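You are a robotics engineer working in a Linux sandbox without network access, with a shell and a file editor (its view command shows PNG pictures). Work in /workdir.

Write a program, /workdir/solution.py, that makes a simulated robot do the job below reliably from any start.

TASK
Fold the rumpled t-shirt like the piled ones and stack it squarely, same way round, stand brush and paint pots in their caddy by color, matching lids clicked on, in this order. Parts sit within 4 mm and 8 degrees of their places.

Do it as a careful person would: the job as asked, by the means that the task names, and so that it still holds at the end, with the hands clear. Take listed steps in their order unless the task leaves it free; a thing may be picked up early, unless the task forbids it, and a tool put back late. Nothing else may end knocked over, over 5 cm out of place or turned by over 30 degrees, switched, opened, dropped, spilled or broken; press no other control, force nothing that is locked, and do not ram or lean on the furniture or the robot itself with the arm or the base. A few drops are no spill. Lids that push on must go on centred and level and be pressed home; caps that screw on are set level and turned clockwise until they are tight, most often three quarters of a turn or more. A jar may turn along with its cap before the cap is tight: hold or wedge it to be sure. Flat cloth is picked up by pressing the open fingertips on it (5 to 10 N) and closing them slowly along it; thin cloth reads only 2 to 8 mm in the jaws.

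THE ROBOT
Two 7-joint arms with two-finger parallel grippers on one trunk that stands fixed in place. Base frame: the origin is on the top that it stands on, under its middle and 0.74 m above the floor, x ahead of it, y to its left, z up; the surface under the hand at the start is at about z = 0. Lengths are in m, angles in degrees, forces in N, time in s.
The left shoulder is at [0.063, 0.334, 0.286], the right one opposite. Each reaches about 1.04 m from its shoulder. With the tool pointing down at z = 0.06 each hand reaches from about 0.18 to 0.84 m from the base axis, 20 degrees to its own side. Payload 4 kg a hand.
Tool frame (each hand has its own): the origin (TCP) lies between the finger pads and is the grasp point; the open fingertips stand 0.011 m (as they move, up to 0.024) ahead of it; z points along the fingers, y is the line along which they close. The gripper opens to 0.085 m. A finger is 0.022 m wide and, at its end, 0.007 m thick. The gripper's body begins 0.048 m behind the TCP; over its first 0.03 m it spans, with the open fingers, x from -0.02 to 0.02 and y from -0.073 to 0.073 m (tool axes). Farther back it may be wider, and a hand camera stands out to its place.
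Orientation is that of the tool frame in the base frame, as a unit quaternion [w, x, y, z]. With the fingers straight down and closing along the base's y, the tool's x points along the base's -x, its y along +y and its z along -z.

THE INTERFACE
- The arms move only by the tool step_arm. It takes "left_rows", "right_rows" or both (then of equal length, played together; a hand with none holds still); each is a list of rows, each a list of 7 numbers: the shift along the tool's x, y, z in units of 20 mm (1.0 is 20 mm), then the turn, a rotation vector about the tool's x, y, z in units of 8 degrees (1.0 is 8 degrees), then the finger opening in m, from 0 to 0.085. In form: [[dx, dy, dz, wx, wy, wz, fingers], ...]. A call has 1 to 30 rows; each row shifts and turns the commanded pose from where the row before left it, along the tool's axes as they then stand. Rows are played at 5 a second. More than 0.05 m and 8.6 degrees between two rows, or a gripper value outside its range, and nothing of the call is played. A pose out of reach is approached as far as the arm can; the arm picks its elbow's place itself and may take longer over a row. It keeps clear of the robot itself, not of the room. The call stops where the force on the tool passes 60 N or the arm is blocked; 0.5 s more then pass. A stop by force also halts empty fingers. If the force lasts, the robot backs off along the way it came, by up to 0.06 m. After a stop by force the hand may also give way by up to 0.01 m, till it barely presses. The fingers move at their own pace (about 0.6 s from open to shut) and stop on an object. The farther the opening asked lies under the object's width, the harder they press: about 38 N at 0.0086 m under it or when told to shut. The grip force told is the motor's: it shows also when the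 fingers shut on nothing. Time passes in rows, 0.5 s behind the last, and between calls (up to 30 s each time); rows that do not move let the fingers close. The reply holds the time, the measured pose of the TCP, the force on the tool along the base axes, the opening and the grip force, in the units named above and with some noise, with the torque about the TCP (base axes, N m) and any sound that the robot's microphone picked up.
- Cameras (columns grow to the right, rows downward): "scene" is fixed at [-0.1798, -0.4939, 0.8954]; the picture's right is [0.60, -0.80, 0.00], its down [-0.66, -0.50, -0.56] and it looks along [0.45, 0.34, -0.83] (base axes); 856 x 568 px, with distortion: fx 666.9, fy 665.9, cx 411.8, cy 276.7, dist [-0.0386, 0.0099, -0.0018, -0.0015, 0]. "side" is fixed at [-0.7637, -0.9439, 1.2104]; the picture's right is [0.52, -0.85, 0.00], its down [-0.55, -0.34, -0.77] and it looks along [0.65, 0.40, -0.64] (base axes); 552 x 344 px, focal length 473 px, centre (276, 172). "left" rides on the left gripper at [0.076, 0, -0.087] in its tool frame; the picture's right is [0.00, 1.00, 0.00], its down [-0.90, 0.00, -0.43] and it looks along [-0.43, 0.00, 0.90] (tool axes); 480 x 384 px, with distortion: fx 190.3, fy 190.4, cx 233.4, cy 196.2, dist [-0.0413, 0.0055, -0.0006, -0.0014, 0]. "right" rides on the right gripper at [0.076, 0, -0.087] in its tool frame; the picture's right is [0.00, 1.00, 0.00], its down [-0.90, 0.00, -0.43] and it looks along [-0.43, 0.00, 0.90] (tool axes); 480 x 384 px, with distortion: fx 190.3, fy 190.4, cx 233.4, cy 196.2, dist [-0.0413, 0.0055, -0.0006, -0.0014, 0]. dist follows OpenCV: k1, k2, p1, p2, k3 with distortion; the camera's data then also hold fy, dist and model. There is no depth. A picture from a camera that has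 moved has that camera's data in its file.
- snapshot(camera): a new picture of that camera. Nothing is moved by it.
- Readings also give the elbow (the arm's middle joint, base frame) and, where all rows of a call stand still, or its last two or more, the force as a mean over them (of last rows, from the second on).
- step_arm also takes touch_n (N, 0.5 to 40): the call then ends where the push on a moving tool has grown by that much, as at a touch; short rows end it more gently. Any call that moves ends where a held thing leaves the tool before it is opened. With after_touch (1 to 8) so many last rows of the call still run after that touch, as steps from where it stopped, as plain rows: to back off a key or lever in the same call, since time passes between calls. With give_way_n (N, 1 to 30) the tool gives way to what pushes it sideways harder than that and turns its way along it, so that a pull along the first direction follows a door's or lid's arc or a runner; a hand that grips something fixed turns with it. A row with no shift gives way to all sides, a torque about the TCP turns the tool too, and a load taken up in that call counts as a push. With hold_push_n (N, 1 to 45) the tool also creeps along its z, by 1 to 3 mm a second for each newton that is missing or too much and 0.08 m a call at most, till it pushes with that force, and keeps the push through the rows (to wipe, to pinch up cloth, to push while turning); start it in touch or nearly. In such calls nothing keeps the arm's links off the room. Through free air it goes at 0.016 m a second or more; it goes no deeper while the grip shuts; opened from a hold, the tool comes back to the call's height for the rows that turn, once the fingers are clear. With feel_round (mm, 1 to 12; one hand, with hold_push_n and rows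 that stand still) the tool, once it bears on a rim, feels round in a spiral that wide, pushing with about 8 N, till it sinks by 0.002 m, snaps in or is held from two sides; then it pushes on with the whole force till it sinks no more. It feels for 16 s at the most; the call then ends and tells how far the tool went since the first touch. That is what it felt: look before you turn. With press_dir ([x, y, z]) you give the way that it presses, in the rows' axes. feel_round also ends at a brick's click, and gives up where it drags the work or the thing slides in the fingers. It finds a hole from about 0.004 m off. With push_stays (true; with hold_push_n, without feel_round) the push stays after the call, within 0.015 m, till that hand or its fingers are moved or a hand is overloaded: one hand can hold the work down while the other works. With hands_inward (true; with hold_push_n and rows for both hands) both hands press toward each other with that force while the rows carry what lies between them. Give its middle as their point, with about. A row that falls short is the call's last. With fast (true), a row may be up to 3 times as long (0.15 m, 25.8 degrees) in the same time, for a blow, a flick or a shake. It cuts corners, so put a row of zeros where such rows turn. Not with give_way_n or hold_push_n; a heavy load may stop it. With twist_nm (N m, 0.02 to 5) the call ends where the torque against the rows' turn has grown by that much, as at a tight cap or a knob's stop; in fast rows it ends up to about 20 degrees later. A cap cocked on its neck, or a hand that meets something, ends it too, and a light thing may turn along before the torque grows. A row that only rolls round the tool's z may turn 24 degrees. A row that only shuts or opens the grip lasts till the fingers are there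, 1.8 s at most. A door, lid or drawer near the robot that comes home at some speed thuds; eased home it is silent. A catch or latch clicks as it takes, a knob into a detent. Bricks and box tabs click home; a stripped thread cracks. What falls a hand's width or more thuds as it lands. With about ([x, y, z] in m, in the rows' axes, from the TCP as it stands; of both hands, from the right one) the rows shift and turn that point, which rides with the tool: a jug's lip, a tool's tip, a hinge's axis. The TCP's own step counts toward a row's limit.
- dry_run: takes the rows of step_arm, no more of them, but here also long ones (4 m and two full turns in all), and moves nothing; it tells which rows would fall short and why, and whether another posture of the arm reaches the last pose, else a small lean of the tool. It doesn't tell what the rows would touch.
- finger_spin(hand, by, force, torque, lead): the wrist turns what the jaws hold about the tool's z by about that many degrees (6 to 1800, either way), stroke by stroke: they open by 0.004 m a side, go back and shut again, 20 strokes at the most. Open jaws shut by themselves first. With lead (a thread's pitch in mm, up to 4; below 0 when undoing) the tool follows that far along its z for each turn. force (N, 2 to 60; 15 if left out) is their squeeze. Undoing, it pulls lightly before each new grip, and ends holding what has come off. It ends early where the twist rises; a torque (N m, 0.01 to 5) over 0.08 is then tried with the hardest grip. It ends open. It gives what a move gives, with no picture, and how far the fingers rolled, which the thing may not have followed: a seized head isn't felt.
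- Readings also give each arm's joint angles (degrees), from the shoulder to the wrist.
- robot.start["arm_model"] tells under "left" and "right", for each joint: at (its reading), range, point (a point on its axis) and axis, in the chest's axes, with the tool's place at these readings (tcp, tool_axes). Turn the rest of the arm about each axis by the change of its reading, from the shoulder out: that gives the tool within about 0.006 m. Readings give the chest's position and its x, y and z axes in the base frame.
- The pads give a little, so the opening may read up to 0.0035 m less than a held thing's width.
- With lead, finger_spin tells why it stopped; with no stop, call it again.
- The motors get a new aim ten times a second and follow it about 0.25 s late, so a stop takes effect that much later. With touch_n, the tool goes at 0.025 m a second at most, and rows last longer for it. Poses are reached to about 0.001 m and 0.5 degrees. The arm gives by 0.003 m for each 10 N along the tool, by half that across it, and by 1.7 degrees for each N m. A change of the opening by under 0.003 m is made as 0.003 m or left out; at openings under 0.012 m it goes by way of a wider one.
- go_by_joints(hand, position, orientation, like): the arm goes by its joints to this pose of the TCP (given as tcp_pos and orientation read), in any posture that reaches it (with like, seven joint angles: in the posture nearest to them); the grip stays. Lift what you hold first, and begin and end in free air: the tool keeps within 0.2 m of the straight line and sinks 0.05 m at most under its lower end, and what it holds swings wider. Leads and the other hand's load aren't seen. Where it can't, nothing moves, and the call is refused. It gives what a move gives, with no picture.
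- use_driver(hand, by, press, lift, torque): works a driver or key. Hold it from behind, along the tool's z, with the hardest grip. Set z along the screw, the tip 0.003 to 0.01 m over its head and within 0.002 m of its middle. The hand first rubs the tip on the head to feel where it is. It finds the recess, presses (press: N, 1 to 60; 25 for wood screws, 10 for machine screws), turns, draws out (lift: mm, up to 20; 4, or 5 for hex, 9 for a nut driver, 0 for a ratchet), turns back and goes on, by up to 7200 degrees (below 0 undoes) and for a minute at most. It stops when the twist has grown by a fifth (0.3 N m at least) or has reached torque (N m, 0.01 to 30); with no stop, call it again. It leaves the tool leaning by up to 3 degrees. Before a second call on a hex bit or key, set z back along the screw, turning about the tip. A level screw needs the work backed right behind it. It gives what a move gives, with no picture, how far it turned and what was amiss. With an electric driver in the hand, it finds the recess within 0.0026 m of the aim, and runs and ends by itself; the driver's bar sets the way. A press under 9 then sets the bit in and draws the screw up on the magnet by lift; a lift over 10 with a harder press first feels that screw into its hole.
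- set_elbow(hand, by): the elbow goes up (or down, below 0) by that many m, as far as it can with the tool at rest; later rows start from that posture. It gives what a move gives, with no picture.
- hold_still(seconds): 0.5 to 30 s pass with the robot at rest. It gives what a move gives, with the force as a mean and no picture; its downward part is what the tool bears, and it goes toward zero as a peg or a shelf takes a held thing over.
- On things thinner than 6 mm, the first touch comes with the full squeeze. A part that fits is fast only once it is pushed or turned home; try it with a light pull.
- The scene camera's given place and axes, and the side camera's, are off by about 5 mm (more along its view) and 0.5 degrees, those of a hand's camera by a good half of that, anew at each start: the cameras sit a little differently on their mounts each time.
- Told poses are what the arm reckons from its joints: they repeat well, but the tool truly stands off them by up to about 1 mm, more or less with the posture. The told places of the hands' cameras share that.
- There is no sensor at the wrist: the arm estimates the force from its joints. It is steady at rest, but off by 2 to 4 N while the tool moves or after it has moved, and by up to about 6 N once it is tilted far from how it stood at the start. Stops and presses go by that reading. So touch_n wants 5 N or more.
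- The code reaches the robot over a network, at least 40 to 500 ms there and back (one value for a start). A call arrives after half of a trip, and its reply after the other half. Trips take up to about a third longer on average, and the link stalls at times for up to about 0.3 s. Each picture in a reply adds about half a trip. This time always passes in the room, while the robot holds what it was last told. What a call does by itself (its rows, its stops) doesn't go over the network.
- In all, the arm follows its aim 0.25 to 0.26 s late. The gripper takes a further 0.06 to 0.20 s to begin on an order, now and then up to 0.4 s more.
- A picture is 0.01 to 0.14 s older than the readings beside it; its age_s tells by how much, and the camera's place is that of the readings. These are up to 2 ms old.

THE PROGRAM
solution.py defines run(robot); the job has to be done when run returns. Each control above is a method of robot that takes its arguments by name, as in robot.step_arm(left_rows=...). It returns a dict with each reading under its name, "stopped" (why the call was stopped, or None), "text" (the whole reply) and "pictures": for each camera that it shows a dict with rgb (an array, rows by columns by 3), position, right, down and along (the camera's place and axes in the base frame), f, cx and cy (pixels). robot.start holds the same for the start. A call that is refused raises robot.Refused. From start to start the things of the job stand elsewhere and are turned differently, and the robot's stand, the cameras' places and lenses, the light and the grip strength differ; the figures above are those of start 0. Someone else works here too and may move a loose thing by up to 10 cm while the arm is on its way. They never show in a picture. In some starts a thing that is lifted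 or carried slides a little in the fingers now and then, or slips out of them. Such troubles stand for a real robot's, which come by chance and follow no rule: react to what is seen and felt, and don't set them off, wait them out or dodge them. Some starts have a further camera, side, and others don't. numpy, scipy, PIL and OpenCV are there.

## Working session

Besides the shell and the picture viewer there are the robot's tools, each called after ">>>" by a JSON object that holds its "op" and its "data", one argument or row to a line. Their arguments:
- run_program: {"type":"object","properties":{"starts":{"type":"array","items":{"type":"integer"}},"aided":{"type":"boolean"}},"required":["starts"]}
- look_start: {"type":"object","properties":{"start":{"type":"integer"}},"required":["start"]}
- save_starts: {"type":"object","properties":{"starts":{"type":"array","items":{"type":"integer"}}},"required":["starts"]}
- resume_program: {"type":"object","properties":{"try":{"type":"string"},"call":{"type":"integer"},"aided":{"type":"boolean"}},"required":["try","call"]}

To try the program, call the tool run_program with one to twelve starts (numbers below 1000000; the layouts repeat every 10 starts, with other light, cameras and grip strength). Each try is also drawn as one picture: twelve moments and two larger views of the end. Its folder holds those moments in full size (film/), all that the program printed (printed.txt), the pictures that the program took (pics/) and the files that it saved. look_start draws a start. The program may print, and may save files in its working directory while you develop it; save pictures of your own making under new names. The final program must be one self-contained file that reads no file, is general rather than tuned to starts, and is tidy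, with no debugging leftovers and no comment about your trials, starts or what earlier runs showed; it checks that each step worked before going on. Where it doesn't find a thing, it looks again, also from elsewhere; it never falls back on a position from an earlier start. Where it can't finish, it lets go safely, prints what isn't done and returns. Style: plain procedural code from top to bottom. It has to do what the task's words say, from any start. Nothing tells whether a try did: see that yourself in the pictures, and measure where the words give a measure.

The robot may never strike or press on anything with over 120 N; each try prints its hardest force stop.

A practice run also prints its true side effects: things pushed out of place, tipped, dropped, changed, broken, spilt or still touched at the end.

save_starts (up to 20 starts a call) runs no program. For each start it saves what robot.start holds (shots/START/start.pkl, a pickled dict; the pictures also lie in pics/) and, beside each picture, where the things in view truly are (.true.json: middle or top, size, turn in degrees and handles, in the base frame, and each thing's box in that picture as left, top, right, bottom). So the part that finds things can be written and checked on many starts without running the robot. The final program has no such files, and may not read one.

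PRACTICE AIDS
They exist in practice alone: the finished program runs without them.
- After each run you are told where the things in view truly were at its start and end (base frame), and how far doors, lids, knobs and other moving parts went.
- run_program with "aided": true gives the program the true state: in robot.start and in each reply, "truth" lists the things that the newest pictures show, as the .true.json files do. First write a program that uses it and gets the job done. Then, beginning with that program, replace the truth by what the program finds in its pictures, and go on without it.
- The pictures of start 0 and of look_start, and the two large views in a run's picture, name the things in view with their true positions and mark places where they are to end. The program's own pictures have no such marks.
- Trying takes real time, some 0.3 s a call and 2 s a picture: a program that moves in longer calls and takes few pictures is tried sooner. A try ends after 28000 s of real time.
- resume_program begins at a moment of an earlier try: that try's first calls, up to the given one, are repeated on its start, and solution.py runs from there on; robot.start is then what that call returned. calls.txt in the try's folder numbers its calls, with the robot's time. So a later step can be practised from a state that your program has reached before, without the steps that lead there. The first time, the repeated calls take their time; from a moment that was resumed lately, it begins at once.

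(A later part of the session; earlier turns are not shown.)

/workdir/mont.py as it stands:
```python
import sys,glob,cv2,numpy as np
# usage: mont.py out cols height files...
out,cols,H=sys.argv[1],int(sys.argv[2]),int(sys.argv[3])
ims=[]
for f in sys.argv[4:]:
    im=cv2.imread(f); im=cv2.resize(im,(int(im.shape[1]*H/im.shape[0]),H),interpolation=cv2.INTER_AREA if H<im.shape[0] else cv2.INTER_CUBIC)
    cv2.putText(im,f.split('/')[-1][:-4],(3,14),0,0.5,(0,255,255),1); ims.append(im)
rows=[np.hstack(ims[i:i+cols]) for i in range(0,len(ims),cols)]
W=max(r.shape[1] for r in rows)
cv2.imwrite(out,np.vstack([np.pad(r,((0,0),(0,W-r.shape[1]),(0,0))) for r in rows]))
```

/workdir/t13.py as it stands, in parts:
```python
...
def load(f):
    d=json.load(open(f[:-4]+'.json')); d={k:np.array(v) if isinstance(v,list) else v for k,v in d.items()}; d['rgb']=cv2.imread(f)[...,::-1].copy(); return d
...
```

View /workdir/v/a.png

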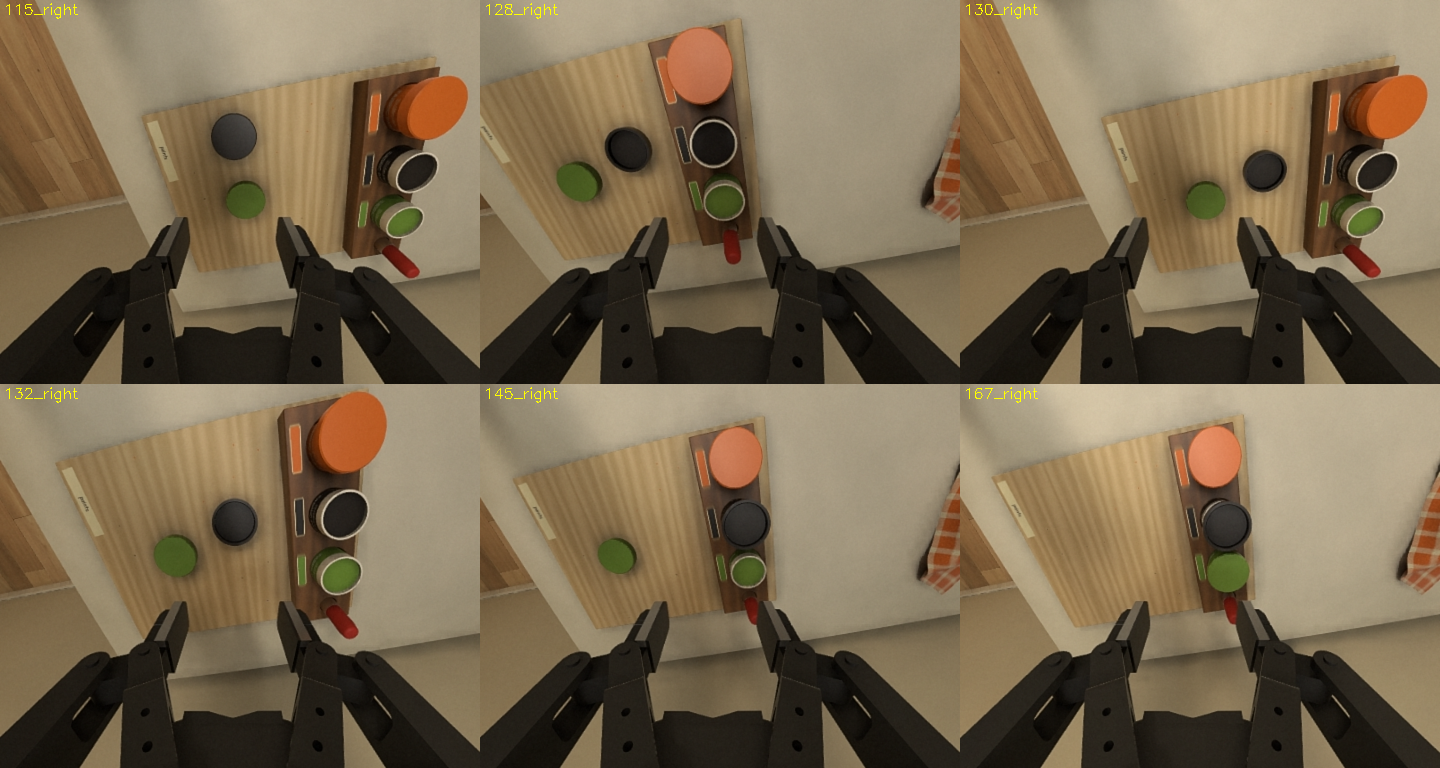

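```bash
cd /workdir; grep -l "left the" runs/*/log.txt | head -30; grep -h -B3 -A1 "left the" runs/*/log.txt | cut -c1-250 | head -70
```

```text
runs/015_start6/log.txt
runs/017_start1/log.txt
runs/019_start2/log.txt
runs/021_start9/log.txt
runs/027_start42/log.txt
runs/027_start45/log.txt
runs/027_start48/log.txt
runs/027_start49/log.txt
runs/037_start74/log.txt
runs/039_start91/log.txt
runs/045_start101/log.txt
runs/045_start104/log.txt
#57 t=68.1 rt=114  r[0.4498, -0.522, 0.054] F[3.4, -1.9, 3.2] o=0.0622/2.5  
at [-0.0013  0.0005 -0.0027] [-0.  0.]
#58 t=73.8 rt=123  r[0.4484, -0.5227, 0.0537] F[1.7, -2.0, 2.6] o=0.0466/5.0  
#59 t=74.9 rt=125  r[0.4486, -0.5218, 0.0879] F[1.0, -0.1, 0.2] o=0.0056/11.8 STOP stopped in row 3 (right hand): the held thing left the tool; the commanded pose is now the measured  
#60 snap right
--
#41 t=60.2 rt=85 {'touch_n': 9} r[0.3299, -0.4713, 0.0569] F[0.0, 0.6, 0.1] o=0.0563/0.2  
#42 t=61.6 rt=88  r[0.3297, -0.4708, 0.0563] F[-0.8, 0.9, 0.4] o=0.0395/39.7  
TAKE pot 0 -> [ 0.     -0.      0.0063]
#43 t=64.3 rt=91  r[0.3429, -0.3535, 0.119] F[-0.3, 0.5, 0.3] o=0.0/29.3 STOP stopped in row 11 (right hand): the held thing left the tool; the commanded pose is now the measured 
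#44 t=65.7 rt=93  r[0.3429, -0.3533, 0.1191] F[-0.2, 0.4, 0.5] o=0.0515/0.1  
--
#36 t=49.7 rt=77 {'touch_n': 9} r[0.2938, -0.5063, 0.056] F[0.5, 0.4, 2.6] o=0.0564/0.1  
#37 t=51.2 rt=80  r[0.2938, -0.5064, 0.0562] F[0.6, 0.4, 2.9] o=0.04/22.1  
TAKE pot 0 -> [0.0006 0.     0.0062]
#38 t=52.7 rt=82  r[0.3021, -0.4384, 0.1] F[0.8, -1.5, 0.9] o=0.0/13.5 STOP stopped in row 5 (right hand): the held thing left the tool 
#39 t=53.9 rt=83  r[0.3021, -0.4386, 0.0999] F[1.0, -1.3, 0.8] o=0.0507/0.1  
--
PINCH {'left': array([0.3492, 0.1284]), 'right': array([ 0.3835, -0.0944])} ({'left': np.float64(98.73283316192678), 'right': np.float64(98.73283316192678)},) True
#30 t=87.3 rt=617  l[0.26, 0.016, 0.4162] F[0.8, 0.1, 0.7] o=0.0024/26.8 r[0.412, -0.1421, 0.4172] F[1.3, 0.5, -1.6] o=0.0039/7.6  
#31 t=90.2 rt=629  l[0.4114, 0.1607, 0.4186] F[0.9, 0.0, 0.7] o=0.0024/26.6 r[0.5458, -0.0127, 0.4184] F[-1.1, 1.8, -0.8] o=0.0039/7.6  ['right hand out of reach, approached as far as the arm can: row 6 (row 6: joint 6 at its end (1 is at the shoulde
#32 t=93.0 rt=644  l[0.2563, 0.1042, 0.128] F[0.6, -0.9, 1.2] o=0.0024/27.0 r[0.4978, -0.1546, 0.1283] F[-0.7, 0.6, -0.7] o=0.0/21.8 STOP stopped in row 10 (right hand): the held thing left the tool 
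#33 t=94.5 rt=649  l[0.2564, 0.1041, 0.1281] F[0.8, -1.0, 0.7] o=0.0357/0.0 r[0.4978, -0.1546, 0.1282] F[-0.8, 0.7, -0.7] o=0.0348/0.0  
--
#163 t=458.0 rt=2316  l[0.1643, 0.0885, 0.0388] F[-0.3, 1.7, 1.4] o=0.0295/0.1 q3=5 ev=0.20 r[0.319, -0.113, 0.0384] F[0.4, 0.4, -0.5] o=0.03/0.0 q3=-16 ev=0.03  
#164 t=464.6 rt=2363  l[0.167, 0.0883, 0.0293] F[1.6, 3.5, 17.0] o=0.0052/5.1 q3=5 ev=0.19 r[0.3194, -0.113, 0.0262] F[1.4, 0.4, 7.9] o=0.0036/8.2 q3=-14 ev=0.04  
PINCH {'left': array([0.1656, 0.089 ]), 'right': array([ 0.3193, -0.1131])} ({'left': np.float64(127.25250780630955), 'right': np.float64(127.25250780630955)},) True
#165 t=466.0 rt=2375  l[0.1862, 0.0705, 0.131] F[-0.3, -1.2, -0.2] o=0.0/21.6 q3=14 ev=0.23 r[0.3463, -0.1249, 0.1329] F[1.4, 1.7, -0.3] o=0.0032/7.3 q3=-26 ev=-0.05 STOP stopped in row 4 (left hand): the held thing left the tool 
#166 t=468.0 rt=2392  l[0.1863, 0.0708, 0.1916] F[1.5, -0.6, -0.3] o=0.0349/0.0 q3=14 ev=0.26  
--
#272 t=711.8 rt=3661  r[0.3643, -0.4344, 0.0807] F[-1.2, 0.7, 2.4] o=0.0563/0.1 q3=-36 ev=-0.20  
#273 t=713.5 rt=3663 {'touch_n': 9} r[0.3647, -0.4351, 0.0553] F[-0.8, 2.2, 0.4] o=0.0563/0.1 q3=-31 ev=-0.19  
#274 t=715.2 rt=3666  r[0.3649, -0.4351, 0.0564] F[-0.6, 1.7, 0.1] o=0.039/39.9 q3=-32 ev=-0.19  
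#275 t=716.6 rt=3668  r[0.3716, -0.3686, 0.0999] F[-1.1, 0.7, 1.3] o=0.0/27.7 q3=-38 ev=-0.17 STOP stopped in row 5 (right hand): the held thing left the tool 
#276 t=717.8 rt=3670  r[0.3715, -0.3686, 0.1] F[-0.9, 1.4, 1.1] o=0.0515/0.1 q3=-38 ev=-0.17  
--
#299 t=857.0 rt=4552  l[0.2875, -0.0589, 0.0275] F[1.2, 1.3, 12.7] o=0.0032/4.0 q3=19 ev=0.15 r[0.5096, -0.0721, 0.0288] F[-1.6, -0.6, 9.8] o=0.0084/13.3 q3=-11 ev=0.10  
PINCH {'left': array([ 0.2869, -0.0582]), 'right': array([ 0.5084, -0.0724])} ({'left': np.float64(176.34537550007644), 'right': np.float64(176.34537550007644)},) True
#300 t=860.5 rt=4588  l[0.3239, 0.0755, 0.4153] F[-0.6, 1.2, 0.2] o=0.0023/2.3 q3=20 ev=0.27 r[0.4775, -0.0826, 0.4141] F[-1.6, 0.4, 0.6] o=0.0072/10.8 q3=-4 ev=-0.02  
#301 t=863.0 rt=4610 {'touch_n': 5} l[0.2885, 0.1127, 0.4177] F[1.0, -1.3, -0.4] o=0.0/20.3 q3=18 ev=0.28 r[0.5133, -0.1188, 0.4179] F[-2.0, 0.0, -1.0] o=0.0072/11.5 q3=-3 ev=-0.01 STOP stopped in row 11 (left hand): the held thing left the tool 
#302 t=865.0 rt=4620  l[0.2884, 0.1132, 0.4777] F[-0.6, 1.8, -0.9] o=0.0348/0.1 q3=18 ev=0.28  
--
#455 t=1324.1 rt=6151  l[0.355, 0.1543, 0.0308] F[-3.3, -2.2, 19.6] o=0.0076/16.1 q3=1 ev=0.34 r[0.5649, -0.0153, 0.0253] F[-0.1, -0.3, 3.1] o=0.0024/29.9 q3=3 ev=0.15  
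PINCH {'left': array([0.3541, 0.1569]), 'right': array([ 0.5642, -0.0152])} ({'left': np.float64(140.67728412214663), 'right': np.float64(140.67728412214663)},) True
#456 t=1328.1 rt=6181  l[0.2395, 0.0305, 0.4116] F[0.4, -0.2, -1.7] o=0.0069/14.5 q3=-7 ev=0.28 r[0.4249, -0.1586, 0.4169] F[-0.4, 0.3, -0.8] o=0.0024/29.9 q3=7 ev=-0.11  
#457 t=1330.8 rt=6201  l[0.2006, 0.0796, 0.067] F[-0.5, -1.7, 1.9] o=0.0/23.7 q3=-4 ev=0.24 r[0.474, -0.197, 0.0684] F[0.5, 0.1, -0.7] o=0.0024/29.9 q3=6 ev=0.03 STOP stopped in row 10 (left hand): the held thing left the tool 
#458 t=1332.9 rt=6210  l[0.2003, 0.0797, 0.127] F[0.6, -0.3, -0.7] o=0.0349/0.0 q3=-6 ev=0.26 r[0.4741, -0.1968, 0.1283] F[-0.1, -0.6, -1.6] o=0.0351/0.1 q3=7 ev=-0.00  
--
#69 t=201.3 rt=1411 {'touch_n': 5} l[0.2664, 0.0586, 0.4199] F[3.2, -1.3, -1.3] o=0.0048/27.4 q3=7 ev=0.27 r[0.5255, -0.2, 0.4184] F[-1.3, 4.5, -0.4] o=0.0036/5.7 q3=-13 ev=-0.05 STOP stopped in row 5 (left hand): touch 
#70 t=202.6 rt=1418 {'touch_n': 5} l[0.2626, 0.0625, 0.4205] F[1.8, -2.7, -0.9] o=0.0048/27.8 q3=7 ev=0.28 r[0.5269, -0.2019, 0.4188] F[-2.2, 5.1, 0.7] o=0.0036/5.8 q3=-13 ev=-0.05 STOP stopped in row 4 (right hand): touch 
#71 t=203.9 rt=1426 {'touch_n': 5} l[0.2595, 0.065, 0.42] F[4.0, -4.0, -1.6] o=0.0048/27.6 q3=6 ev=0.28 r[0.5295, -0.2041, 0.4196] F[-3.9, 6.1, -0.9] o=0.0036/5.8 q3=-13 ev=-0.05 STOP stopped in row 4 (left hand): touch 
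#72 t=205.2 rt=1437 {'touch_n': 5} l[0.2501, 0.0752, 0.4201] F[-0.5, -0.4, -0.3] o=0.0048/28.0 q3=6 ev=0.28 r[0.543, -0.2183, 0.4187] F[0.6, 1.2, -0.8] o=0.0/21.9 q3=-12 ev=-0.04 STOP stopped in row 4 (right hand): the held thing left the tool 
#73 t=206.0 rt=1441 {'touch_n': 5} l[0.2506, 0.0743, 0.4198] F[-0.9, -0.2, -0.7] o=0.0048/28.1 q3=6 ev=0.28 r[0.541, -0.2152, 0.4201] F[1.0, 2.3, -0.3] o=0.0/22.9 q3=-12 ev=-0.05  
--
PINCH {'left': array([0.3068, 0.0925]), 'right': array([0.5241, 0.0716])} ({'left': np.float64(174.4936546636439), 'right': np.float64(174.4936546636439)},) True
#151 t=428.9 rt=3310  l[0.3306, 0.0093, 0.4153] F[-1.6, -0.3, -1.0] o=0.0039/6.7 q3=24 ev=0.24 r[0.4795, -0.1464, 0.4164] F[0.8, 0.7, -1.0] o=0.0036/7.9 q3=22 ev=-0.04  
#152 t=432.6 rt=3336 {'touch_n': 5.5} l[0.2848, 0.0574, 0.4188] F[1.3, -2.0, -0.2] o=0.0039/6.7 q3=22 ev=0.26 r[0.5249, -0.1926, 0.4187] F[-3.0, 2.1, 0.7] o=0.0036/8.2 q3=23 ev=-0.02 STOP stopped in row 16 (right hand): touch 
#153 t=434.4 rt=3348 {'touch_n': 5.5} l[0.267, 0.0746, 0.4199] F[0.0, -0.5, 0.8] o=0.0/22.3 q3=20 ev=0.27 r[0.5414, -0.2105, 0.4202] F[-0.3, -0.2, -2.9] o=0.0036/7.8 q3=23 ev=-0.01 STOP stopped in row 6 (left hand): the held thing left the tool 
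#154 t=436.6 rt=3357  l[0.2667, 0.0748, 0.4798] F[-0.2, -0.1, -1.0] o=0.03/0.0 q3=20 ev=0.27  
--
PINCH {'left': array([0.3793, 0.0544]), 'right': array([ 0.5724, -0.1429])} ({'left': np.float64(134.38224602211665), 'right': np.float64(134.38224602211665)},) True
#170 t=505.2 rt=3798  l[0.3055, 0.0348, 0.417] F[-1.1, -0.5, 0.7] o=0.0032/4.7 q3=41 ev=0.23 r[0.4988, -0.1616, 0.4176] F[-0.3, -2.1, -2.5] o=0.0041/10.2 q3=-10 ev=-0.05  
#171 t=508.1 rt=3827 {'touch_n': 5.5} l[0.2756, 0.0628, 0.4195] F[1.9, -3.7, 1.8] o=0.0029/4.5 q3=38 ev=0.26 r[0.5312, -0.1905, 0.4179] F[-3.5, 1.6, -1.5] o=0.0035/9.9 q3=-12 ev=-0.04 STOP stopped in row 11 (right hand): touch 
#172 t=509.3 rt=3844 {'touch_n': 5.5} l[0.2627, 0.0757, 0.4192] F[-0.8, -1.9, 0.5] o=0.0/22.6 q3=37 ev=0.27 r[0.5437, -0.2049, 0.4202] F[-0.5, -0.5, -1.0] o=0.0035/9.8 q3=-11 ev=-0.04 STOP stopped in row 5 (left hand): the held thing left the tool 
#173 t=511.7 rt=3873  l[0.2624, 0.0765, 0.4796] F[-2.2, 0.4, 2.1] o=0.0299/0.1 q3=37 ev=0.27  
--
#114 t=249.5 rt=1175 {'touch_n': 9} r[0.4149, -0.5565, 0.0552] F[0.6, 0.7, 1.4] o=0.056/0.1 q3=-44 ev=-0.28  
#115 t=251.2 rt=1177  r[0.4144, -0.5572, 0.0559] F[0.2, 0.0, 1.4] o=0.04/23.7 q3=-44 ev=-0.28  
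TAKE pot 1 -> [0.0003 0.     0.0059]
#116 t=252.4 rt=1179  r[0.4152, -0.5245, 0.1006] F[-1.4, -0.3, -0.1] o=0.0/17.9 q3=-49 ev=-0.27 STOP stopped in row 4 (right hand): the held thing left the tool 
```

```bash
cd /workdir; cat src/b2_shirt_do.py
```

```text
# ---------------------------------------------------------------- spreading the shirt

WORK_MIDDLE = 0.33
SLACK_SPAN = 0.41
SIDE = {"left": -1, "right": 1}
HANG_HEIGHT, CLEAR_HEIGHT, LAID_HEIGHT = 0.42, 0.12, 0.032


def spot(aside, back):
    """A place on the table, so far to the right of the free part's middle and back from the wall."""
    distance, ahead = job["wall"]
    return turned((distance - back, -WORK_MIDDLE - aside), ahead)


def aside_of(place):
    return (place - spot(0, 0)) @ toward(job["wall"][1] - 90)


def yaw_near(hand, point, wanted):
    """The yaw nearest to the wanted one that the wrist can take at a point."""
    out = bearing(hand, point)
    return np.clip(wanted, out + 18, out + 342)


def find_wall():
    for place, yaw in (((0.38, 0.0), 135), ((0.36, 0.08), 90), ((0.42, 0.04), 45)):
        move("left", way(place, z=0.33, yaw=yaw))
        job["wall"] = wall_in(look("left"))
        if job["wall"] is not None:
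            return
    raise RuntimeError("the table's far edge is not to be seen")


def park(hand):
    """A pose beside the free part of the table, out of the other arm's way."""
    place = spot(0.25, 0.4) if hand == "right" else spot(-0.35, 0.18)
    return way(place, z=0.3, yaw=bearing(hand, place) + 180, lean=(0, 0))


def cloth_view(around):
    low = {hand: way(z=CLEAR_HEIGHT) for hand in HANDS if pose_of(hand)[2] < CLEAR_HEIGHT - 0.01}
    view = view_pose("left", around, 0.4, job["wall"][1], 0.17)
    gap = view[:2] - SHOULDER["right"][:2]
    view[:2] += toward(heading(gap)) * max(0.21 - length(gap), 0)
    view[6] = OPEN
    if not play(*[low] * bool(low), {"left": view, "right": park("right")}):
        move("right", park("right"))
        move("left", view)
    picture = look("left")
    for hand in HANDS:
        raise_elbow(hand)
    return picture


def see_shirt(first=None):
    """Look for the shirt from above till all of it shows."""
    ahead = job["wall"][1]
    for around in (spot(-0.02, 0.29) if first is None else first, spot(-0.1, 0.45), spot(0.05, 0.4), spot(-0.2, 0.25)):
        for _ in range(3):
            pieces = [piece for piece in pieces_in(cloth_view(around), around, 0.004)
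                      if aside_of(piece["points"].mean(0)) > -0.41]
            if not pieces:
                break
            shirt = max(pieces, key=lambda piece: len(piece["points"]))
            if shirt["whole"]:
                return shirt
            around = (farthest(shirt["points"], ahead) + farthest(shirt["points"], ahead + 180)) / 2
            around -= toward(ahead - 90) * (aside_of(around) + 0.05)
    raise RuntimeError("the shirt is not to be seen")


def holds_cloth(hand):
    return job["opening"][hand] == 0 and opening_of(hand) > 0.001


def at_fingertips(point, yaw, lean, opening):
    """The pose that has the fingertips' lowest edge at a point."""
    axes = tool_axes(way(yaw=yaw, lean=lean))
    place = point + [0, 0, 0.011 * abs(axes[2, 0]) + opening / 2 * abs(axes[2, 1])] - axes[:, 2] * tip_ahead(opening)
    return way(place, yaw=yaw, lean=lean, opening=opening)


def pinch(places, yaws, opening=0.03, leans=None, ground=0.0):
    """Press the open fingertips on the cloth and close them along it. Tells whether all hands hold it."""
    leans = {hand: reach_lean(hand, at_height(places[hand], ground + 0.025)) + (leans[hand] if leans else 0)
             for hand in places}

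    def stage(hands, opening, z, **more):
        return dict({hand: at_fingertips(at_height(places[hand], ground + z), yaws[hand], leans[hand], opening)
                     for hand in hands}, **more)

    empty, approach = list(places), [0.09, 0.015]
    for depth in (0.001, 0.0025):
        if not empty or not play(*[stage(empty, opening, z) for z in approach]):
            break
        play(stage(empty, opening, -depth, stride=0.007), stage(empty, 0, -depth))
        empty, approach = [hand for hand in places if not holds_cloth(hand)], [0.02] * 3
    return not empty


def release(hands, brushing=(), onward=(0, 0)):
    """Open the fingers and lift the hands. An edge that was turned over curls back unless it is brushed onward."""
    now = {hand: pose_of(hand) for hand in hands}
    play(*[{hand: way(opening=0.03) for hand in hands}] * 2, {hand: way(z=now[hand][2] + 0.004) for hand in hands},
         dict({hand: way(now[hand][:2] + onward) for hand in brushing}, stride=0.012),
         {hand: way(z=max(now[hand][2] + 0.06, CLEAR_HEIGHT)) for hand in hands})


def hang_and_lay(places, outward, stretch=False, brushing=()):
    """Lift the shirt by two places, let it hang free and draw it out over the table.

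    Outward is toward the wall, else it goes toward the robot. Tells whether that worked.
    """
    ahead = job["wall"][1]
    places = dict(zip(HANDS, sorted(places, key=lambda place: -place @ toward(ahead + 70))))
    line = places["right"] - places["left"]
    yaws = {hand: yaw_near(hand, places[hand], wrap(heading(line) + 180, ahead + 90)) for hand in HANDS}

    def stage(span, back, z, **more):
        spots = {hand: at_height(spot(SIDE[hand] * span / 2, back), z) for hand in HANDS}
        return dict({hand: way(spots[hand], yaw=ahead + 90, lean=reach_lean(hand, spots[hand])) for hand in HANDS}, **more)

    span = min(length(line) - 0.002, SLACK_SPAN)
    if pinch(places, yaws) and play(stage(span, 0.29, HANG_HEIGHT)):
        for _ in range(2 * stretch):
            if span < SLACK_SPAN:
                taut = not play(stage(SLACK_SPAN, 0.29, HANG_HEIGHT, stride=0.005), touch_n=5.5)
                span = length((pose_of("left") - pose_of("right"))[:2]) - 0.02 if taut else SLACK_SPAN
        drop = 0.3 if span > 0.36 else 0.375
        first, last = (0.115 + drop, 0.115) if outward else (0.08, 0.08 + drop)
        path = [(first, HANG_HEIGHT), (first, drop + 0.01), (last, LAID_HEIGHT)]
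        if all(map(holds_cloth, HANDS)) and play(*[stage(span, back, z) for back, z in path]):
            release(HANDS, brushing, 0.035 * toward(ahead))
            return True
    lay_down()
    return False


def lay_down():
    """Let go of the cloth, but not from a height: what hangs is trailed across the table by one hand."""
    holding = [hand for hand in HANDS if holds_cloth(hand) and pose_of(hand)[2] > CLEAR_HEIGHT][:1]
    others = [hand for hand in HANDS if hand not in holding and job["opening"][hand] < OPEN]
    if others:
        release(others)
    for hand in holding:
        other = HANDS[hand == "left"]
        go_to(other, park(other))
        place = at_height(spot(-0.03 - 0.1 * SIDE[hand], 0.28), HANG_HEIGHT)
        go_to(hand, way(place, yaw=yaw_near(hand, place, pose_of(hand)[3]), lean=reach_lean(hand, place)))
        move(hand, way(spot(0.2 * SIDE[hand] - 0.03, 0.28), z=LAID_HEIGHT, lean=(0, 0)))
        release([hand])


def go_to(hand, goal):
    """Go to a pose at height. To or from the pile the left arm goes by its joints, which keeps its elbow off the wall."""
    now = pose_of(hand)
    if hand == "left" and min(now[0], goal[0]) < 0.02:
        angles = [bearing(hand, now), bearing(hand, goal)]
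        for angle in angles if abs(angles[1] - angles[0]) > 30 else angles[1:]:
            pose = way(SHOULDER[hand][:2] + 0.22 * toward(angle), z=max(now[2], 0.28), yaw=angle + 90, lean=(0, 0))
            go_by_joints(hand, pose, [-angle, -10, 0, 122, 0, 68, 90])
    return move(hand, goal)


def hang_by_one(place, ground=0.0):
    """Lift the shirt by one place and trail it across the free part of the table."""
    yaw = bearing("left", place) + 90
    go_to("left", way(place, z=0.25, yaw=yaw, lean=reach_lean("left", at_height(place, 0.25))))
    hung = pinch({"left": place}, {"left": yaw}, ground=ground) and move("left", way(z=0.35))
    lay_down()
    return hung


def hang_by_tips(points, tips, outward):
    """Hang the shirt up by two tips, or by one where both hands have no room. Tells whether that worked."""
    places = [inside(points, tip, 0.012) for tip in tips]
    rightmost = max(places, key=aside_of)
    if length(places[0] - places[1]) < NEAREST_HANDS or aside_of(rightmost) < -0.23:
        return hang_by_one(rightmost)
    return hang_and_lay(places, outward, stretch=True)


def spread_shirt():
    """Hang the shirt up and lay it down till it lies flat on its face, its hem toward the wall.

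    The end that hangs free falls open, so it is the next to be held. Returns the shirt's own axes, and the shirt.
    """
    ahead = job["wall"][1]
    held, outward, misses, leeway = None, False, 0, 0.0
    for attempt in range(36):
        shirt = see_shirt()
        points = shirt["points"]
        likeness, angle, corners = hem_of(points)
        frame = frame_of(points, angle, corners)
        askew = abs(wrap(frame[1] - ahead - 180))
        has_hem = likeness > 0.9 and area(points) > 0.06
        is_open = held == "hem" and has_hem and askew < 12 and size_of(shirt, frame)[0] > 0.33
        if is_open and area(shirt["print"]) > 0.001:
            held, hung = "side", hang_and_lay(from_frame([[0.015, 0.13], [0.31, 0.13]], frame), True)
        elif is_open and tucked_under(points, frame) < leeway:
            return frame, shirt
        elif misses > 1:
            held, hung = None, hang_by_one(inside(points, farthest(points, ahead + 130 * misses), 0.015))
        elif has_hem and held != "hem":
            places = [inside(points, corner, 0.017) for corner in corners]
            held, outward, hung = "hem", True, hang_and_lay(places, True, brushing=HANDS if askew > 45 else ())
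        elif held and attempt % 9:
            tips = end_tips(points, ahead + 180 * outward)
            held, outward, hung = "end", not outward, hang_by_tips(points, tips, not outward)
        else:
            held, outward, hung = "tips", False, hang_by_tips(points, farthest_tips(points), False)
        held, misses, leeway = held if hung else None, 0 if hung else misses + 1, leeway + 0.004 * is_open
    raise RuntimeError("the shirt does not come to lie flat")


# ---------------------------------------------------------------- folding and stacking the shirt

FOLDED = np.array([0.197, 0.176])
PILE_TOP = 0.04
CREASE_SPAN, CARRY_HEIGHT = 0.12, 0.25
PAST_MAST = (-0.13, 0.105)


def fold_over(starts, ends, yaws, thickness, brushing, leans=None):
    """Pinch the cloth, carry it over in an arc and let go."""
    arc = []
    for angle in np.linspace(0, 180, 13)[1:]:
        arc.append({})
        for hand, start in starts.items():
            level, rise = toward(angle) * [-0.5, 0.36] + [0.5, 0]
            place = at_height(start + (ends[hand] - start) * level,
                              length(ends[hand] - start) * rise + thickness * angle / 180)
            lean = reach_lean(hand, place + [0, 0, 0.025]) + (leans[hand] if leans else 0)
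            arc[-1][hand] = at_fingertips(place, yaws[hand], lean, 0)
    folded = pinch(starts, yaws, leans=leans) and play(*arc)
    release(starts, brushing if folded else (), 0.032 * toward(heading(ends["left"] - starts["left"])))


def fold_side(frame, shirt, side):
    """Fold in all that lies beyond the folded width on one side. Returns the shirt as it then lies."""
    edge = FOLDED[1] / 2
    for _ in range(4):
        points = in_frame(shirt["points"], frame) * [1, side]
        body = points[(abs(points[:, 0] - 0.18) < 0.05) & (points[:, 1] > 0)]
        beyond = points[points[:, 1] > np.clip(area(body) / 0.1, edge, edge + 0.018) + 0.012]
        if area(beyond) < 0.0003:
            break
        tips = [farthest(beyond, 135), farthest(beyond[beyond[:, 0] > beyond[:, 0].mean()], 80)]
        if length(tips[0] - tips[1]) < 0.18:
            tips = [farthest(beyond, 90)]
        tips = [inside(points, tip, 0.014) for tip in tips]
        starts, ends = {}, {}
        for hand, (along, across) in zip(HANDS, tips):
            # The hem is folded a little narrower than the shoulders, so that it hides under them in the end.
            inward = min(2 * edge + (0.008 if along < 0.15 else 0.016) - across, max(across - 0.074, 0.04))
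            starts[hand], ends[hand] = from_frame([[along, across * side], [along, inward * side]], frame)
        yaw = wrap(frame[1], job["wall"][1], 180)
        fold_over(starts, ends, {"left": yaw, "right": yaw + 180}, 0.012, ["left"] if tips[0][0] < 0.15 else [])
        shirt = see_shirt(from_frame([SHIRT_LENGTH / 2, 0], frame))
    return shirt


def is_oblong(shirt, frame, size, tolerance):
    """Whether the shirt fills an oblong of about that length and width in its own axes."""
    extent = size_of(shirt, frame)
    return (abs(extent - size) < tolerance).all() and area(shirt["points"]) > 0.83 * extent.prod()


def fold_half(frame, shirt):
    """Fold the strip's hem up to just short of its collar. Returns the shirt as it then lies."""
    points = in_frame(shirt["points"], frame)
    crease = points[:, 0].max() - FOLDED[0]
    hem = points[points[:, 0] < points[:, 0].min() + 0.06, 1]
    rightward = wrap(frame[1], job["wall"][1], 180) - 90
    starts, ends = {}, {}
    for hand in HANDS:
        across = (hem.min() + hem.max()) / 2 + 0.06 * SIDE[hand] * toward(rightward) @ toward(frame[1] + 90)
        along = points[np.argsort(abs(points[:, 1] - across))[:800], 0].min() + 0.013
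        starts[hand] = from_frame([along, across], frame)
        ends[hand] = from_frame([2 * crease - along - 0.03, across], frame)
    fold_over(starts, ends, dict.fromkeys(HANDS, rightward + 180), 0.026, HANDS,
              {hand: -14 * SIDE[hand] * toward(rightward) for hand in HANDS})
    return see_shirt(from_frame([crease + FOLDED[0] / 2, 0], frame))


def pile_view(around, z):
    view = view_pose("left", around, 0.28, bearing("left", around) + 90, 0.26)
    view[6] = OPEN
    go_to("left", view)
    return pieces_in(look("left"), around, z)


def see_pile():
    """Look for the pile beside the left arm till all of it shows."""
    for around in np.array([[-0.13, 0.15], [-0.2, 0.1], [-0.16, 0.25]]):
        for _ in range(3):
            pieces = [piece for piece in pile_view(around, PILE_TOP - 0.008)
                      if area(piece["points"]) > 0.01 and len(piece["print"])]
            if not pieces:
                break
            pile = min(pieces, key=lambda piece: length(piece["points"].mean(0) - around))
            if pile["whole"] and length(pile["points"].mean(0) - around) < 0.04:
                return pile
            around = pile["points"].mean(0)
    raise RuntimeError("the pile is not to be seen")


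def on_crease(middle, angle, z, left_room=0.21):
    """Both hands' poses with the fingertips on the folded shirt's crease, its face toward a heading.

    The wrists lean apart, away from the left shoulder, and the right one stays in front of the mast.
    """
    shoulder, stage, apart = SHOULDER["left"][:2], {}, 0.08
    for hand in HANDS[::-1]:
        outward = toward(angle - 90) * SIDE[hand]
        tip = middle + outward * CREASE_SPAN / 2
        wrist = tip + outward * apart
        room = np.interp(length(tip - shoulder), [0.075, 0.11], [0.29, left_room if hand == "left" else 0.21])
        while length(wrist - shoulder) < room:
            wrist = wrist - toward(angle) * 0.005
        if hand == "right" and wrist[0] < 0.08:
            wrist = np.maximum(wrist, PAST_MAST)
        apart = max(apart, 0.14 - (wrist - tip) @ outward)
        lean = toward(heading(tip - wrist)) * np.degrees(np.arcsin(length(tip - wrist) / (WRIST_TO_TCP + tip_ahead(0))))
        stage[hand] = way(at_fingertips(at_height(tip, z), angle + (270 if hand == "right" else -84), lean, 0)[:6])
    return stage


def pinch_crease(frame, shirt):
    """Take the folded shirt's crease in both hands and raise it about its collar end, till it hangs free."""
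    points = in_frame(shirt["points"], frame)
    edge = points[points[:, 0] < points[:, 0].min() + 0.04, 1]
    across = (edge.min() + edge.max()) / 2
    ends = [points[abs(points[:, 1] - across - side * CREASE_SPAN / 2) < 0.015, 0].min() + 0.014 for side in (-1, 1)]
    middle = from_frame([np.mean(ends), across], frame)
    angle = wrap(frame[1] + 180 - np.degrees((ends[1] - ends[0]) / CREASE_SPAN))
    right = toward(angle - 90)
    arc = [on_crease(middle - toward(angle) * 0.14 * (1 - level), angle, 0.005 + 0.18 * rise)
           for level, rise in toward(np.arange(15, 91, 15))]
    return (pinch({hand: middle + right * SIDE[hand] * CREASE_SPAN / 2 for hand in HANDS},
                  {"left": angle - 84, "right": angle + 270}, 0.04, {hand: -14 * SIDE[hand] * right for hand in HANDS})
            and play(*arc, on_crease(middle - toward(angle) * 0.14, angle, CARRY_HEIGHT), stride=0.025))


def draw_onto_pile(pile_frame, folded_length):
    """Let the hanging shirt down beyond the pile's collar edge and draw it over that edge, face up.

    Whether that works or not, the hands come back round the mast the way they went.
    """
    def over_pile(path):
        return [on_crease(from_frame([along, aside * np.clip(along / 0.1 + 0.5, 0, 1)], pile_frame), pile_frame[1], z, 0.28)
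                for along, z in path]

    # Where the mast makes both hands lean to one side, they steer the shirt's lower end that way.
    leans = sum(pose[4:6] for pose in on_crease(from_frame([0.035, 0], pile_frame), pile_frame[1], 0.1).values())
    aside = 0.001 * max(leans @ toward(pile_frame[1] - 90) - 10, 0)
    base = in_frame(SHOULDER["left"][:2], pile_frame)
    first = np.clip(base[0] - np.sqrt(max(0.107 ** 2 - (abs(base[1]) - CREASE_SPAN / 2) ** 2, 0)), 0.114, 0.135)
    last, low = 0.032 - folded_length / 2, PILE_TOP + 0.012
    gap = [on_crease(np.array([0.13, 0.07]), 45, CARRY_HEIGHT),
           on_crease(np.array([0.02, 0.16]), (45 + pile_frame[1]) / 2, CARRY_HEIGHT)]
    draw = over_pile([(0.085, 0.19), (0.035, 0.165), (-0.005, 0.12)])
    laid = (play(*gap, *over_pile([(first, CARRY_HEIGHT)]), stride=0.025)
            and play(*over_pile([(first, 0.205)]), *draw, *over_pile([(-0.035, 0.075), (last, 0.065), (last, low)]),
                     stride=0.018))
    if laid:
        brush = over_pile([(last, low + 0.012), (last - 0.032, low + 0.012), (last - 0.025, 0.12)])
        play(*[dict.fromkeys(HANDS, way(opening=0.035))] * 2, *brush[:2], dict(brush[2], stride=0.03), stride=0.012)
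    reached = np.argmin([length((stage["right"] - pose_of("right"))[:3]) for stage in gap + draw])
    if not play(*(gap + draw)[reached::-1], stride=0.03) and pose_of("right")[0] < 0.05:
        raise RuntimeError("the right arm does not get back round the mast")
    return laid


def lies_well(pile):
    """Whether the shirt shows smooth on the pile, its print up and its edges near the pile's."""
    pile_frame = frame_of_pile(pile)
    move("right", park("right"))
    stack = max(pile_view(pile_frame[0], PILE_TOP + 0.018), key=lambda piece: len(piece["points"]))
    outline, creases = (in_frame(stack[part], pile_frame) for part in ("points", "creases"))
    return (0.7 < area(stack["print"]) / area(pile["print"]) < 1.6 and (abs(outline) < FOLDED / 2 + 0.021).all()
            and area(creases[creases[:, 0] < 0.03]) < 0.0004)


def fetch_back(pile):
    """Bring the shirt back to the free part of the table from the hand, from the pile or from beside it."""
    holding = [hand for hand in HANDS if holds_cloth(hand)]
    if holding:
        play({hand: way(z=CARRY_HEIGHT) for hand in holding})
    lay_down()
    if holding:
        return
    move("right", park("right"))
    pile_frame = frame_of_pile(pile)
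    for around in (pile_frame[0], SHOULDER["left"][:2] + 0.2 * toward(-80), spot(-0.13, 0.3)):
        points = np.concatenate([piece["points"] for piece in pile_view(around, 0.02)] + [np.zeros((0, 2))])
        loose = points[(abs(in_frame(points, pile_frame)) > FOLDED / 2 + 0.035).any(1)]
        if area(loose) > 0.003:
            return hang_by_one(loose[length(loose - loose.mean(0)).argmin()])
    hang_by_one(pile_frame[0], PILE_TOP)


def fold_shirt():
    find_wall()
    for attempt in range(5):
        frame, shirt = spread_shirt()
        for side in (1, -1):
            shirt = fold_side(frame, shirt, side)
        frame = squared(shirt["points"], frame[1])
        for _ in range(3):
            if is_oblong(shirt, frame, [SHIRT_LENGTH - 0.015, FOLDED[1]], [0.035, 0.022]):
                shirt = fold_half(frame, shirt)
        if not is_oblong(shirt, frame, FOLDED, 0.022):
            continue
        pile = see_pile()
        go_to("left", park("left"))
        shirt = see_shirt(shirt["points"].mean(0))
        if pinch_crease(frame, shirt) and draw_onto_pile(frame_of_pile(pile), size_of(shirt, frame)[0]) and lies_well(pile):
            return
        if attempt < 4:
            fetch_back(pile)
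    raise RuntimeError("the shirt does not come to lie neatly on the pile")
```

```bash
cd /workdir; python - <<'E'
import re,glob,numpy as np
n=0;starts=set()
for f in sorted(glob.glob('runs/*/log.txt')):
    for l in open(f):
        if l.startswith('AFTER_SLIDE'):
            m=re.findall(r'\[([^\]]*)\]',l); a,b=[np.array(x.split(),float) for x in m]; n+=1; starts.add(f)
            if abs(b[2]-a[2])>0.003: print(f,l.split()[1],round(b[2]-a[2],4))
print(n,len(starts))
E
for r in 017_start1 019_start2 045_start104; do grep -A22 "left the" runs/$r/log.txt | grep -E "left the|FIND_THING|TARGET" | cut -c1-140; grep -B12 "left the" runs/$r/log.txt | grep -E "FIND_THING"; done
```

```text
runs/027_start45/log.txt brush 0.0055
runs/039_start91/log.txt brush 0.0035
runs/039_start92/log.txt brush 0.0035
runs/039_start93/log.txt brush 0.0045
runs/039_start94/log.txt brush 0.0035
runs/039_start96/log.txt brush 0.0035
runs/039_start99/log.txt brush 0.0035
runs/045_start101/log.txt brush 0.0035
runs/045_start102/log.txt brush 0.004
runs/045_start105/log.txt brush 0.0045
runs/045_start105/log.txt pot 0.004
runs/045_start108/log.txt brush 0.005
runs/045_start110/log.txt brush 0.004
runs/045_start111/log.txt brush 0.0035
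runs/045_start118/log.txt brush 0.0035
runs/050_start140/log.txt brush 0.0045
runs/050_start142/log.txt brush 0.0035
runs/050_start146/log.txt brush 0.0045
runs/050_start149/log.txt brush 0.003
runs/050_start150/log.txt brush 0.0045
112 30
#43 t=64.3 rt=91  r[0.3429, -0.3535, 0.119] F[-0.3, 0.5, 0.3] o=0.0/29.3 STOP stopped in row 11 (right hand): the held thing left the tool; 
TARGET_FOR pot 0 -> [ 0.3435 -0.3489  0.03  ]
FIND_THING pot 0 -> ([ 0.3295 -0.4709  0.05  ], <pic>)
#38 t=52.7 rt=82  r[0.3021, -0.4384, 0.1] F[0.8, -1.5, 0.9] o=0.0/13.5 STOP stopped in row 5 (right hand): the held thing left the tool 
TARGET_FOR pot 0 -> [ 0.308  -0.3838  0.03  ]
FIND_THING pot 0 -> [ 0.2948 -0.4879  0.05  ]
FIND_THING pot 0 -> [ 0.2939 -0.5057  0.05  ]
#116 t=252.4 rt=1179  r[0.4152, -0.5245, 0.1006] F[-1.4, -0.3, -0.1] o=0.0/17.9 q3=-49 ev=-0.27 STOP stopped in row 4 (right hand): the held
TARGET_FOR pot 1 -> [ 0.4173 -0.4232  0.03  ]
FIND_THING pot 1 -> [ 0.4134 -0.557   0.05  ]
FIND_THING pot 1 -> [ 0.4146 -0.5568  0.05  ]
```

```bash
cd /workdir; f=""; for k in 140 141 142 143 144 147 149 151; do n=$(grep -n DROPPED runs/050_start$k/log.txt | cut -d: -f1); c=$(head -$n runs/050_start$k/log.txt | grep -c "snap right"); p=$(ls runs/050_start$k/pics/*right.png | sed -n "$((c+2))p"); echo $k $p; cp $p v/d$k.png; f="$f v/d$k.png"; done; python mont.py v/a.png 4 384 $f
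```

```text
140 runs/050_start140/pics/070_right.png
141 runs/050_start141/pics/071_right.png
142 runs/050_start142/pics/071_right.png
143 runs/050_start143/pics/074_right.png
144 runs/050_start144/pics/032_right.png
147 runs/050_start147/pics/032_right.png
149 runs/050_start149/pics/136_right.png
151 runs/050_start151/pics/136_right.png
```

View /workdir/v/a.png

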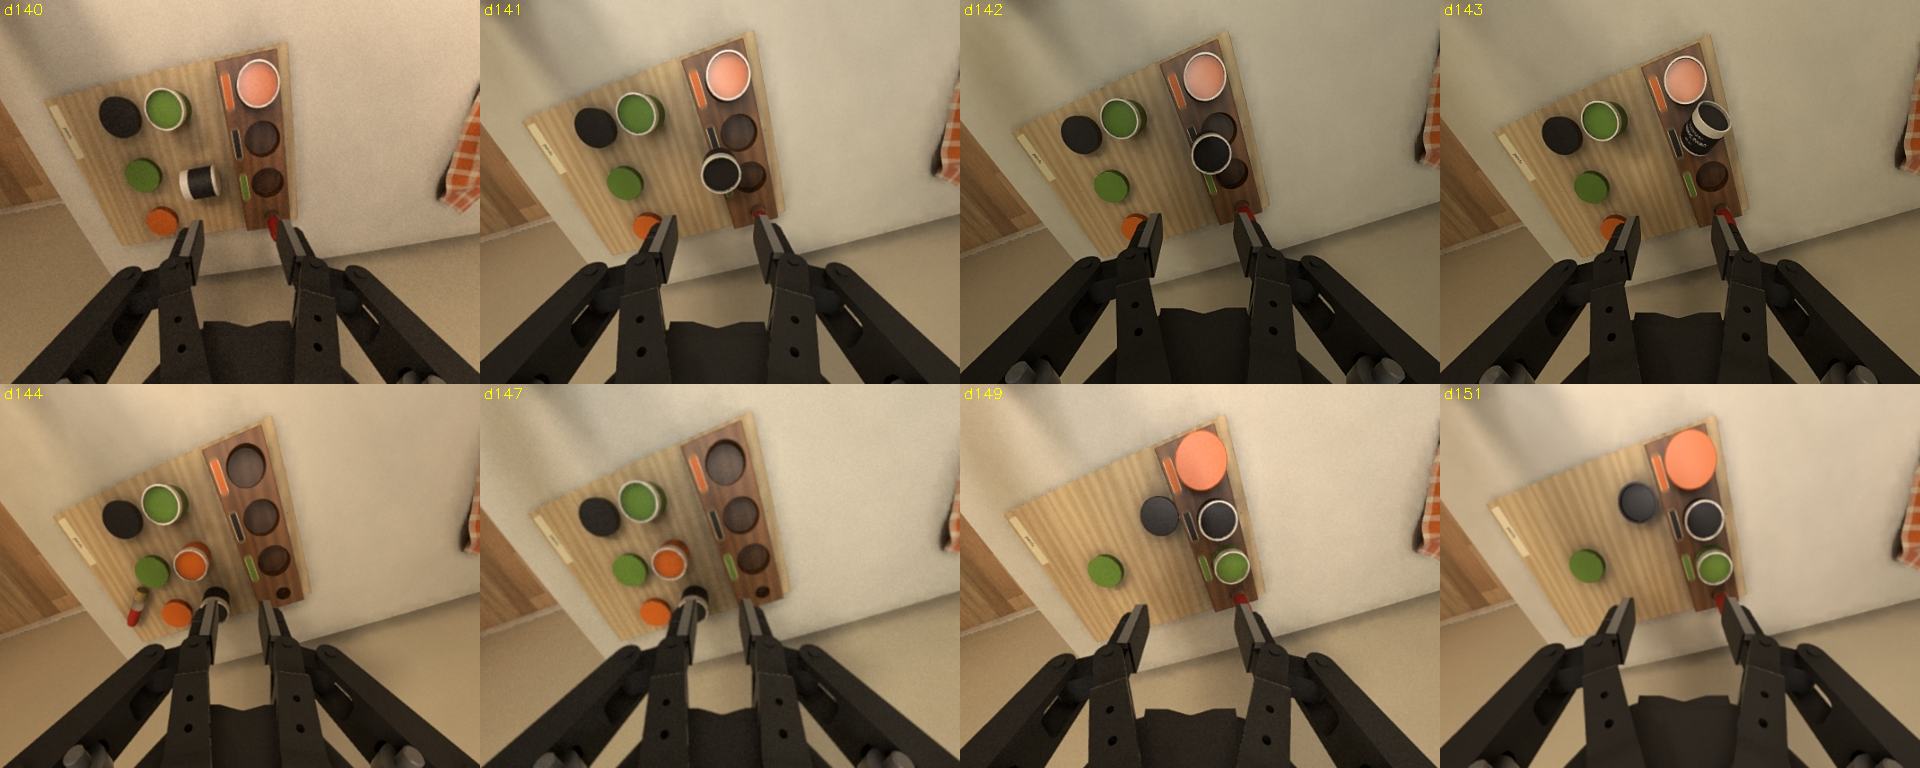

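```bash
cd /workdir; cat t13.py | head -20; ls runs/050_start144/pics/*.png | head -30 | xargs -n1 basename | tr '\n' ' '; python - <<'E'
import cv2,numpy as np
def crop(f,x,y,h=45): 
    im=cv2.imread(f); return cv2.resize(im[y-h:y+h,x-h:x+h],None,fx=5,fy=5,interpolation=cv2.INTER_CUBIC)
cv2.imwrite('v/a.png',np.hstack([crop('v/d140.png',199,182),crop('v/d143.png',265,128),crop('v/d144.png',138,222)]))
E
python - <<'E'
import json,glob
f=sorted(glob.glob('/workdir/shots/*/pics/*scene.true.json'))[0]
for t in json.load(open(f)) if isinstance(json.load(open(f)),list) else json.load(open(f)).get('things',[]): print(str(t)[:330])
E
```

```text
import sys,glob,json,cv2,numpy as np
from main import *
def load(f):
    d=json.load(open(f[:-4]+'.json')); d={k:np.array(v) if isinstance(v,list) else v for k,v in d.items()}; d['rgb']=cv2.imread(f)[...,::-1].copy(); return d
if __name__=='__main__':
  for run in sys.argv[1:]:
    for f in sorted(glob.glob(f'runs/{run}/pics/*left.png'))[3:9]:
        p=load(f); ps=pieces_in(p,p['position'][:2],0.004)
        if not ps: continue
        s=max(ps,key=lambda q:len(q['points'])); P=s['points']; l,a,c=hem_of(P); fr=frame_of(P,a,c); al,ac=in_frame(P,fr).T
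        print(run,f[-14:],'like %.3f area %.4f len %.3f %.3f reach %.3f %.3f print %.4f dir %.1f'%(l,area(P),al.min(),al.max(),ac.max(),-ac.min(),area(s['print']),fr[1]))
000_left.png 000_right.png 000_scene.png 000_side.png 004_right.png 006_right.png 009_right.png 011_right.png 014_right.png 016_right.png 018_right.png 021_right.png 032_right.png 034_right.png 036_right.png 039_right.png 042_right.png 044_right.png 053_right.png 055_right.png 057_right.png 060_right.png 069_right.png 071_right.png 073_right.png 076_right.png 084_right.png 087_right.png 089_right.png 091_right.png {'name': 'purple t-shirt', 'centre': [0.14, -0.099, 0.032], 'corners': [[0.132, -0.201, 0.005], [0.248, -0.108, 0.011], [0.156, -0.008, 0.009], [0.038, -0.066, 0.008]], 'top_z': 0.115, 'own_corners': [[0.094, -0.18, 0.004], [0.162, -0.13, 0.001], [0.242, -0.096, 0.003], [0.052, -0.063, 0.009]], 'lies_open': 0.22, 'neck': [0.165,
{'name': 'orange paint pot', 'centre': [0.364, -0.435, 0.028], 'size': [0.04, 0.04, 0.044], 'yaw': -45.0, 'tilt': 0, 'foot_top_z': [0.006, 0.05], 'box': [577, 320, 611, 358]}
{'name': 'black paint pot', 'centre': [0.415, -0.486, 0.028], 'size': [0.04, 0.04, 0.044], 'yaw': -45.0, 'tilt': 0, 'foot_top_z': [0.006, 0.05], 'box': [621, 315, 657, 351]}
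{'name': 'green paint pot', 'centre': [0.313, -0.384, 0.028], 'size': [0.04, 0.04, 0.044], 'yaw': -45.0, 'tilt': 0, 'foot_top_z': [0.006, 0.05], 'box': [530, 326, 562, 364]}
{'name': 'stencil brush', 'centre': [0.272, -0.527, 0.042], 'size': [0.018, 0.018, 0.072], 'yaw': -45.0, 'tilt': 0, 'foot_top_z': [0.006, 0.078], 'box': [609, 403, 635, 433]}
{'name': 'orange pot lid', 'centre': [0.37, -0.537, 0.012], 'size': [0.047, 0.047, 0.012], 'yaw': -45.0, 'tilt': 0, 'foot_top_z': [0.006, 0.018], 'box': [636, 362, 671, 396]}
{'name': 'black pot lid', 'centre': [0.262, -0.429, 0.012], 'size': [0.047, 0.047, 0.012], 'yaw': -45.0, 'tilt': 0, 'foot_top_z': [0.006, 0.018], 'box': [536, 376, 571, 410]}
{'name': 'green pot lid', 'centre': [0.316, -0.483, 0.012], 'size': [0.047, 0.047, 0.012], 'yaw': -45.0, 'tilt': 0, 'foot_top_z': [0.006, 0.018], 'box': [587, 369, 621, 403]}
{'name': 'paint caddy', 'centre': [0.428, -0.371, 0.018], 'size': [0.212, 0.064, 0.024], 'yaw': -45.0, 'tilt': 0, 'foot_top_z': [0.006, 0.03], 'box': [504, 265, 648, 321]}
{'name': 'paint board', 'centre': [0.357, -0.442, 0.003], 'size': [0.23, 0.3, 0.006], 'yaw': -45.0, 'tilt': 0, 'foot_top_z': [0.0, 0.006], 'box': [497, 263, 700, 461]}
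{'name': 'orange napkin', 'centre': [0.737, -0.148, 0.014], 'corners': [[0.702, -0.266, 0.008], [0.837, -0.135, 0.025], [0.782, -0.065, 0.004], [0.604, -0.136, 0.001]], 'top_z': 0.043, 'own_corners': [[0.801, -0.157, 0.001], [0.782, -0.065, 0.004], [0.633, -0.167, 0.001], [0.773, -0.258, 0.001]], 'lies_open': 0.34, 'box': [531, 
```

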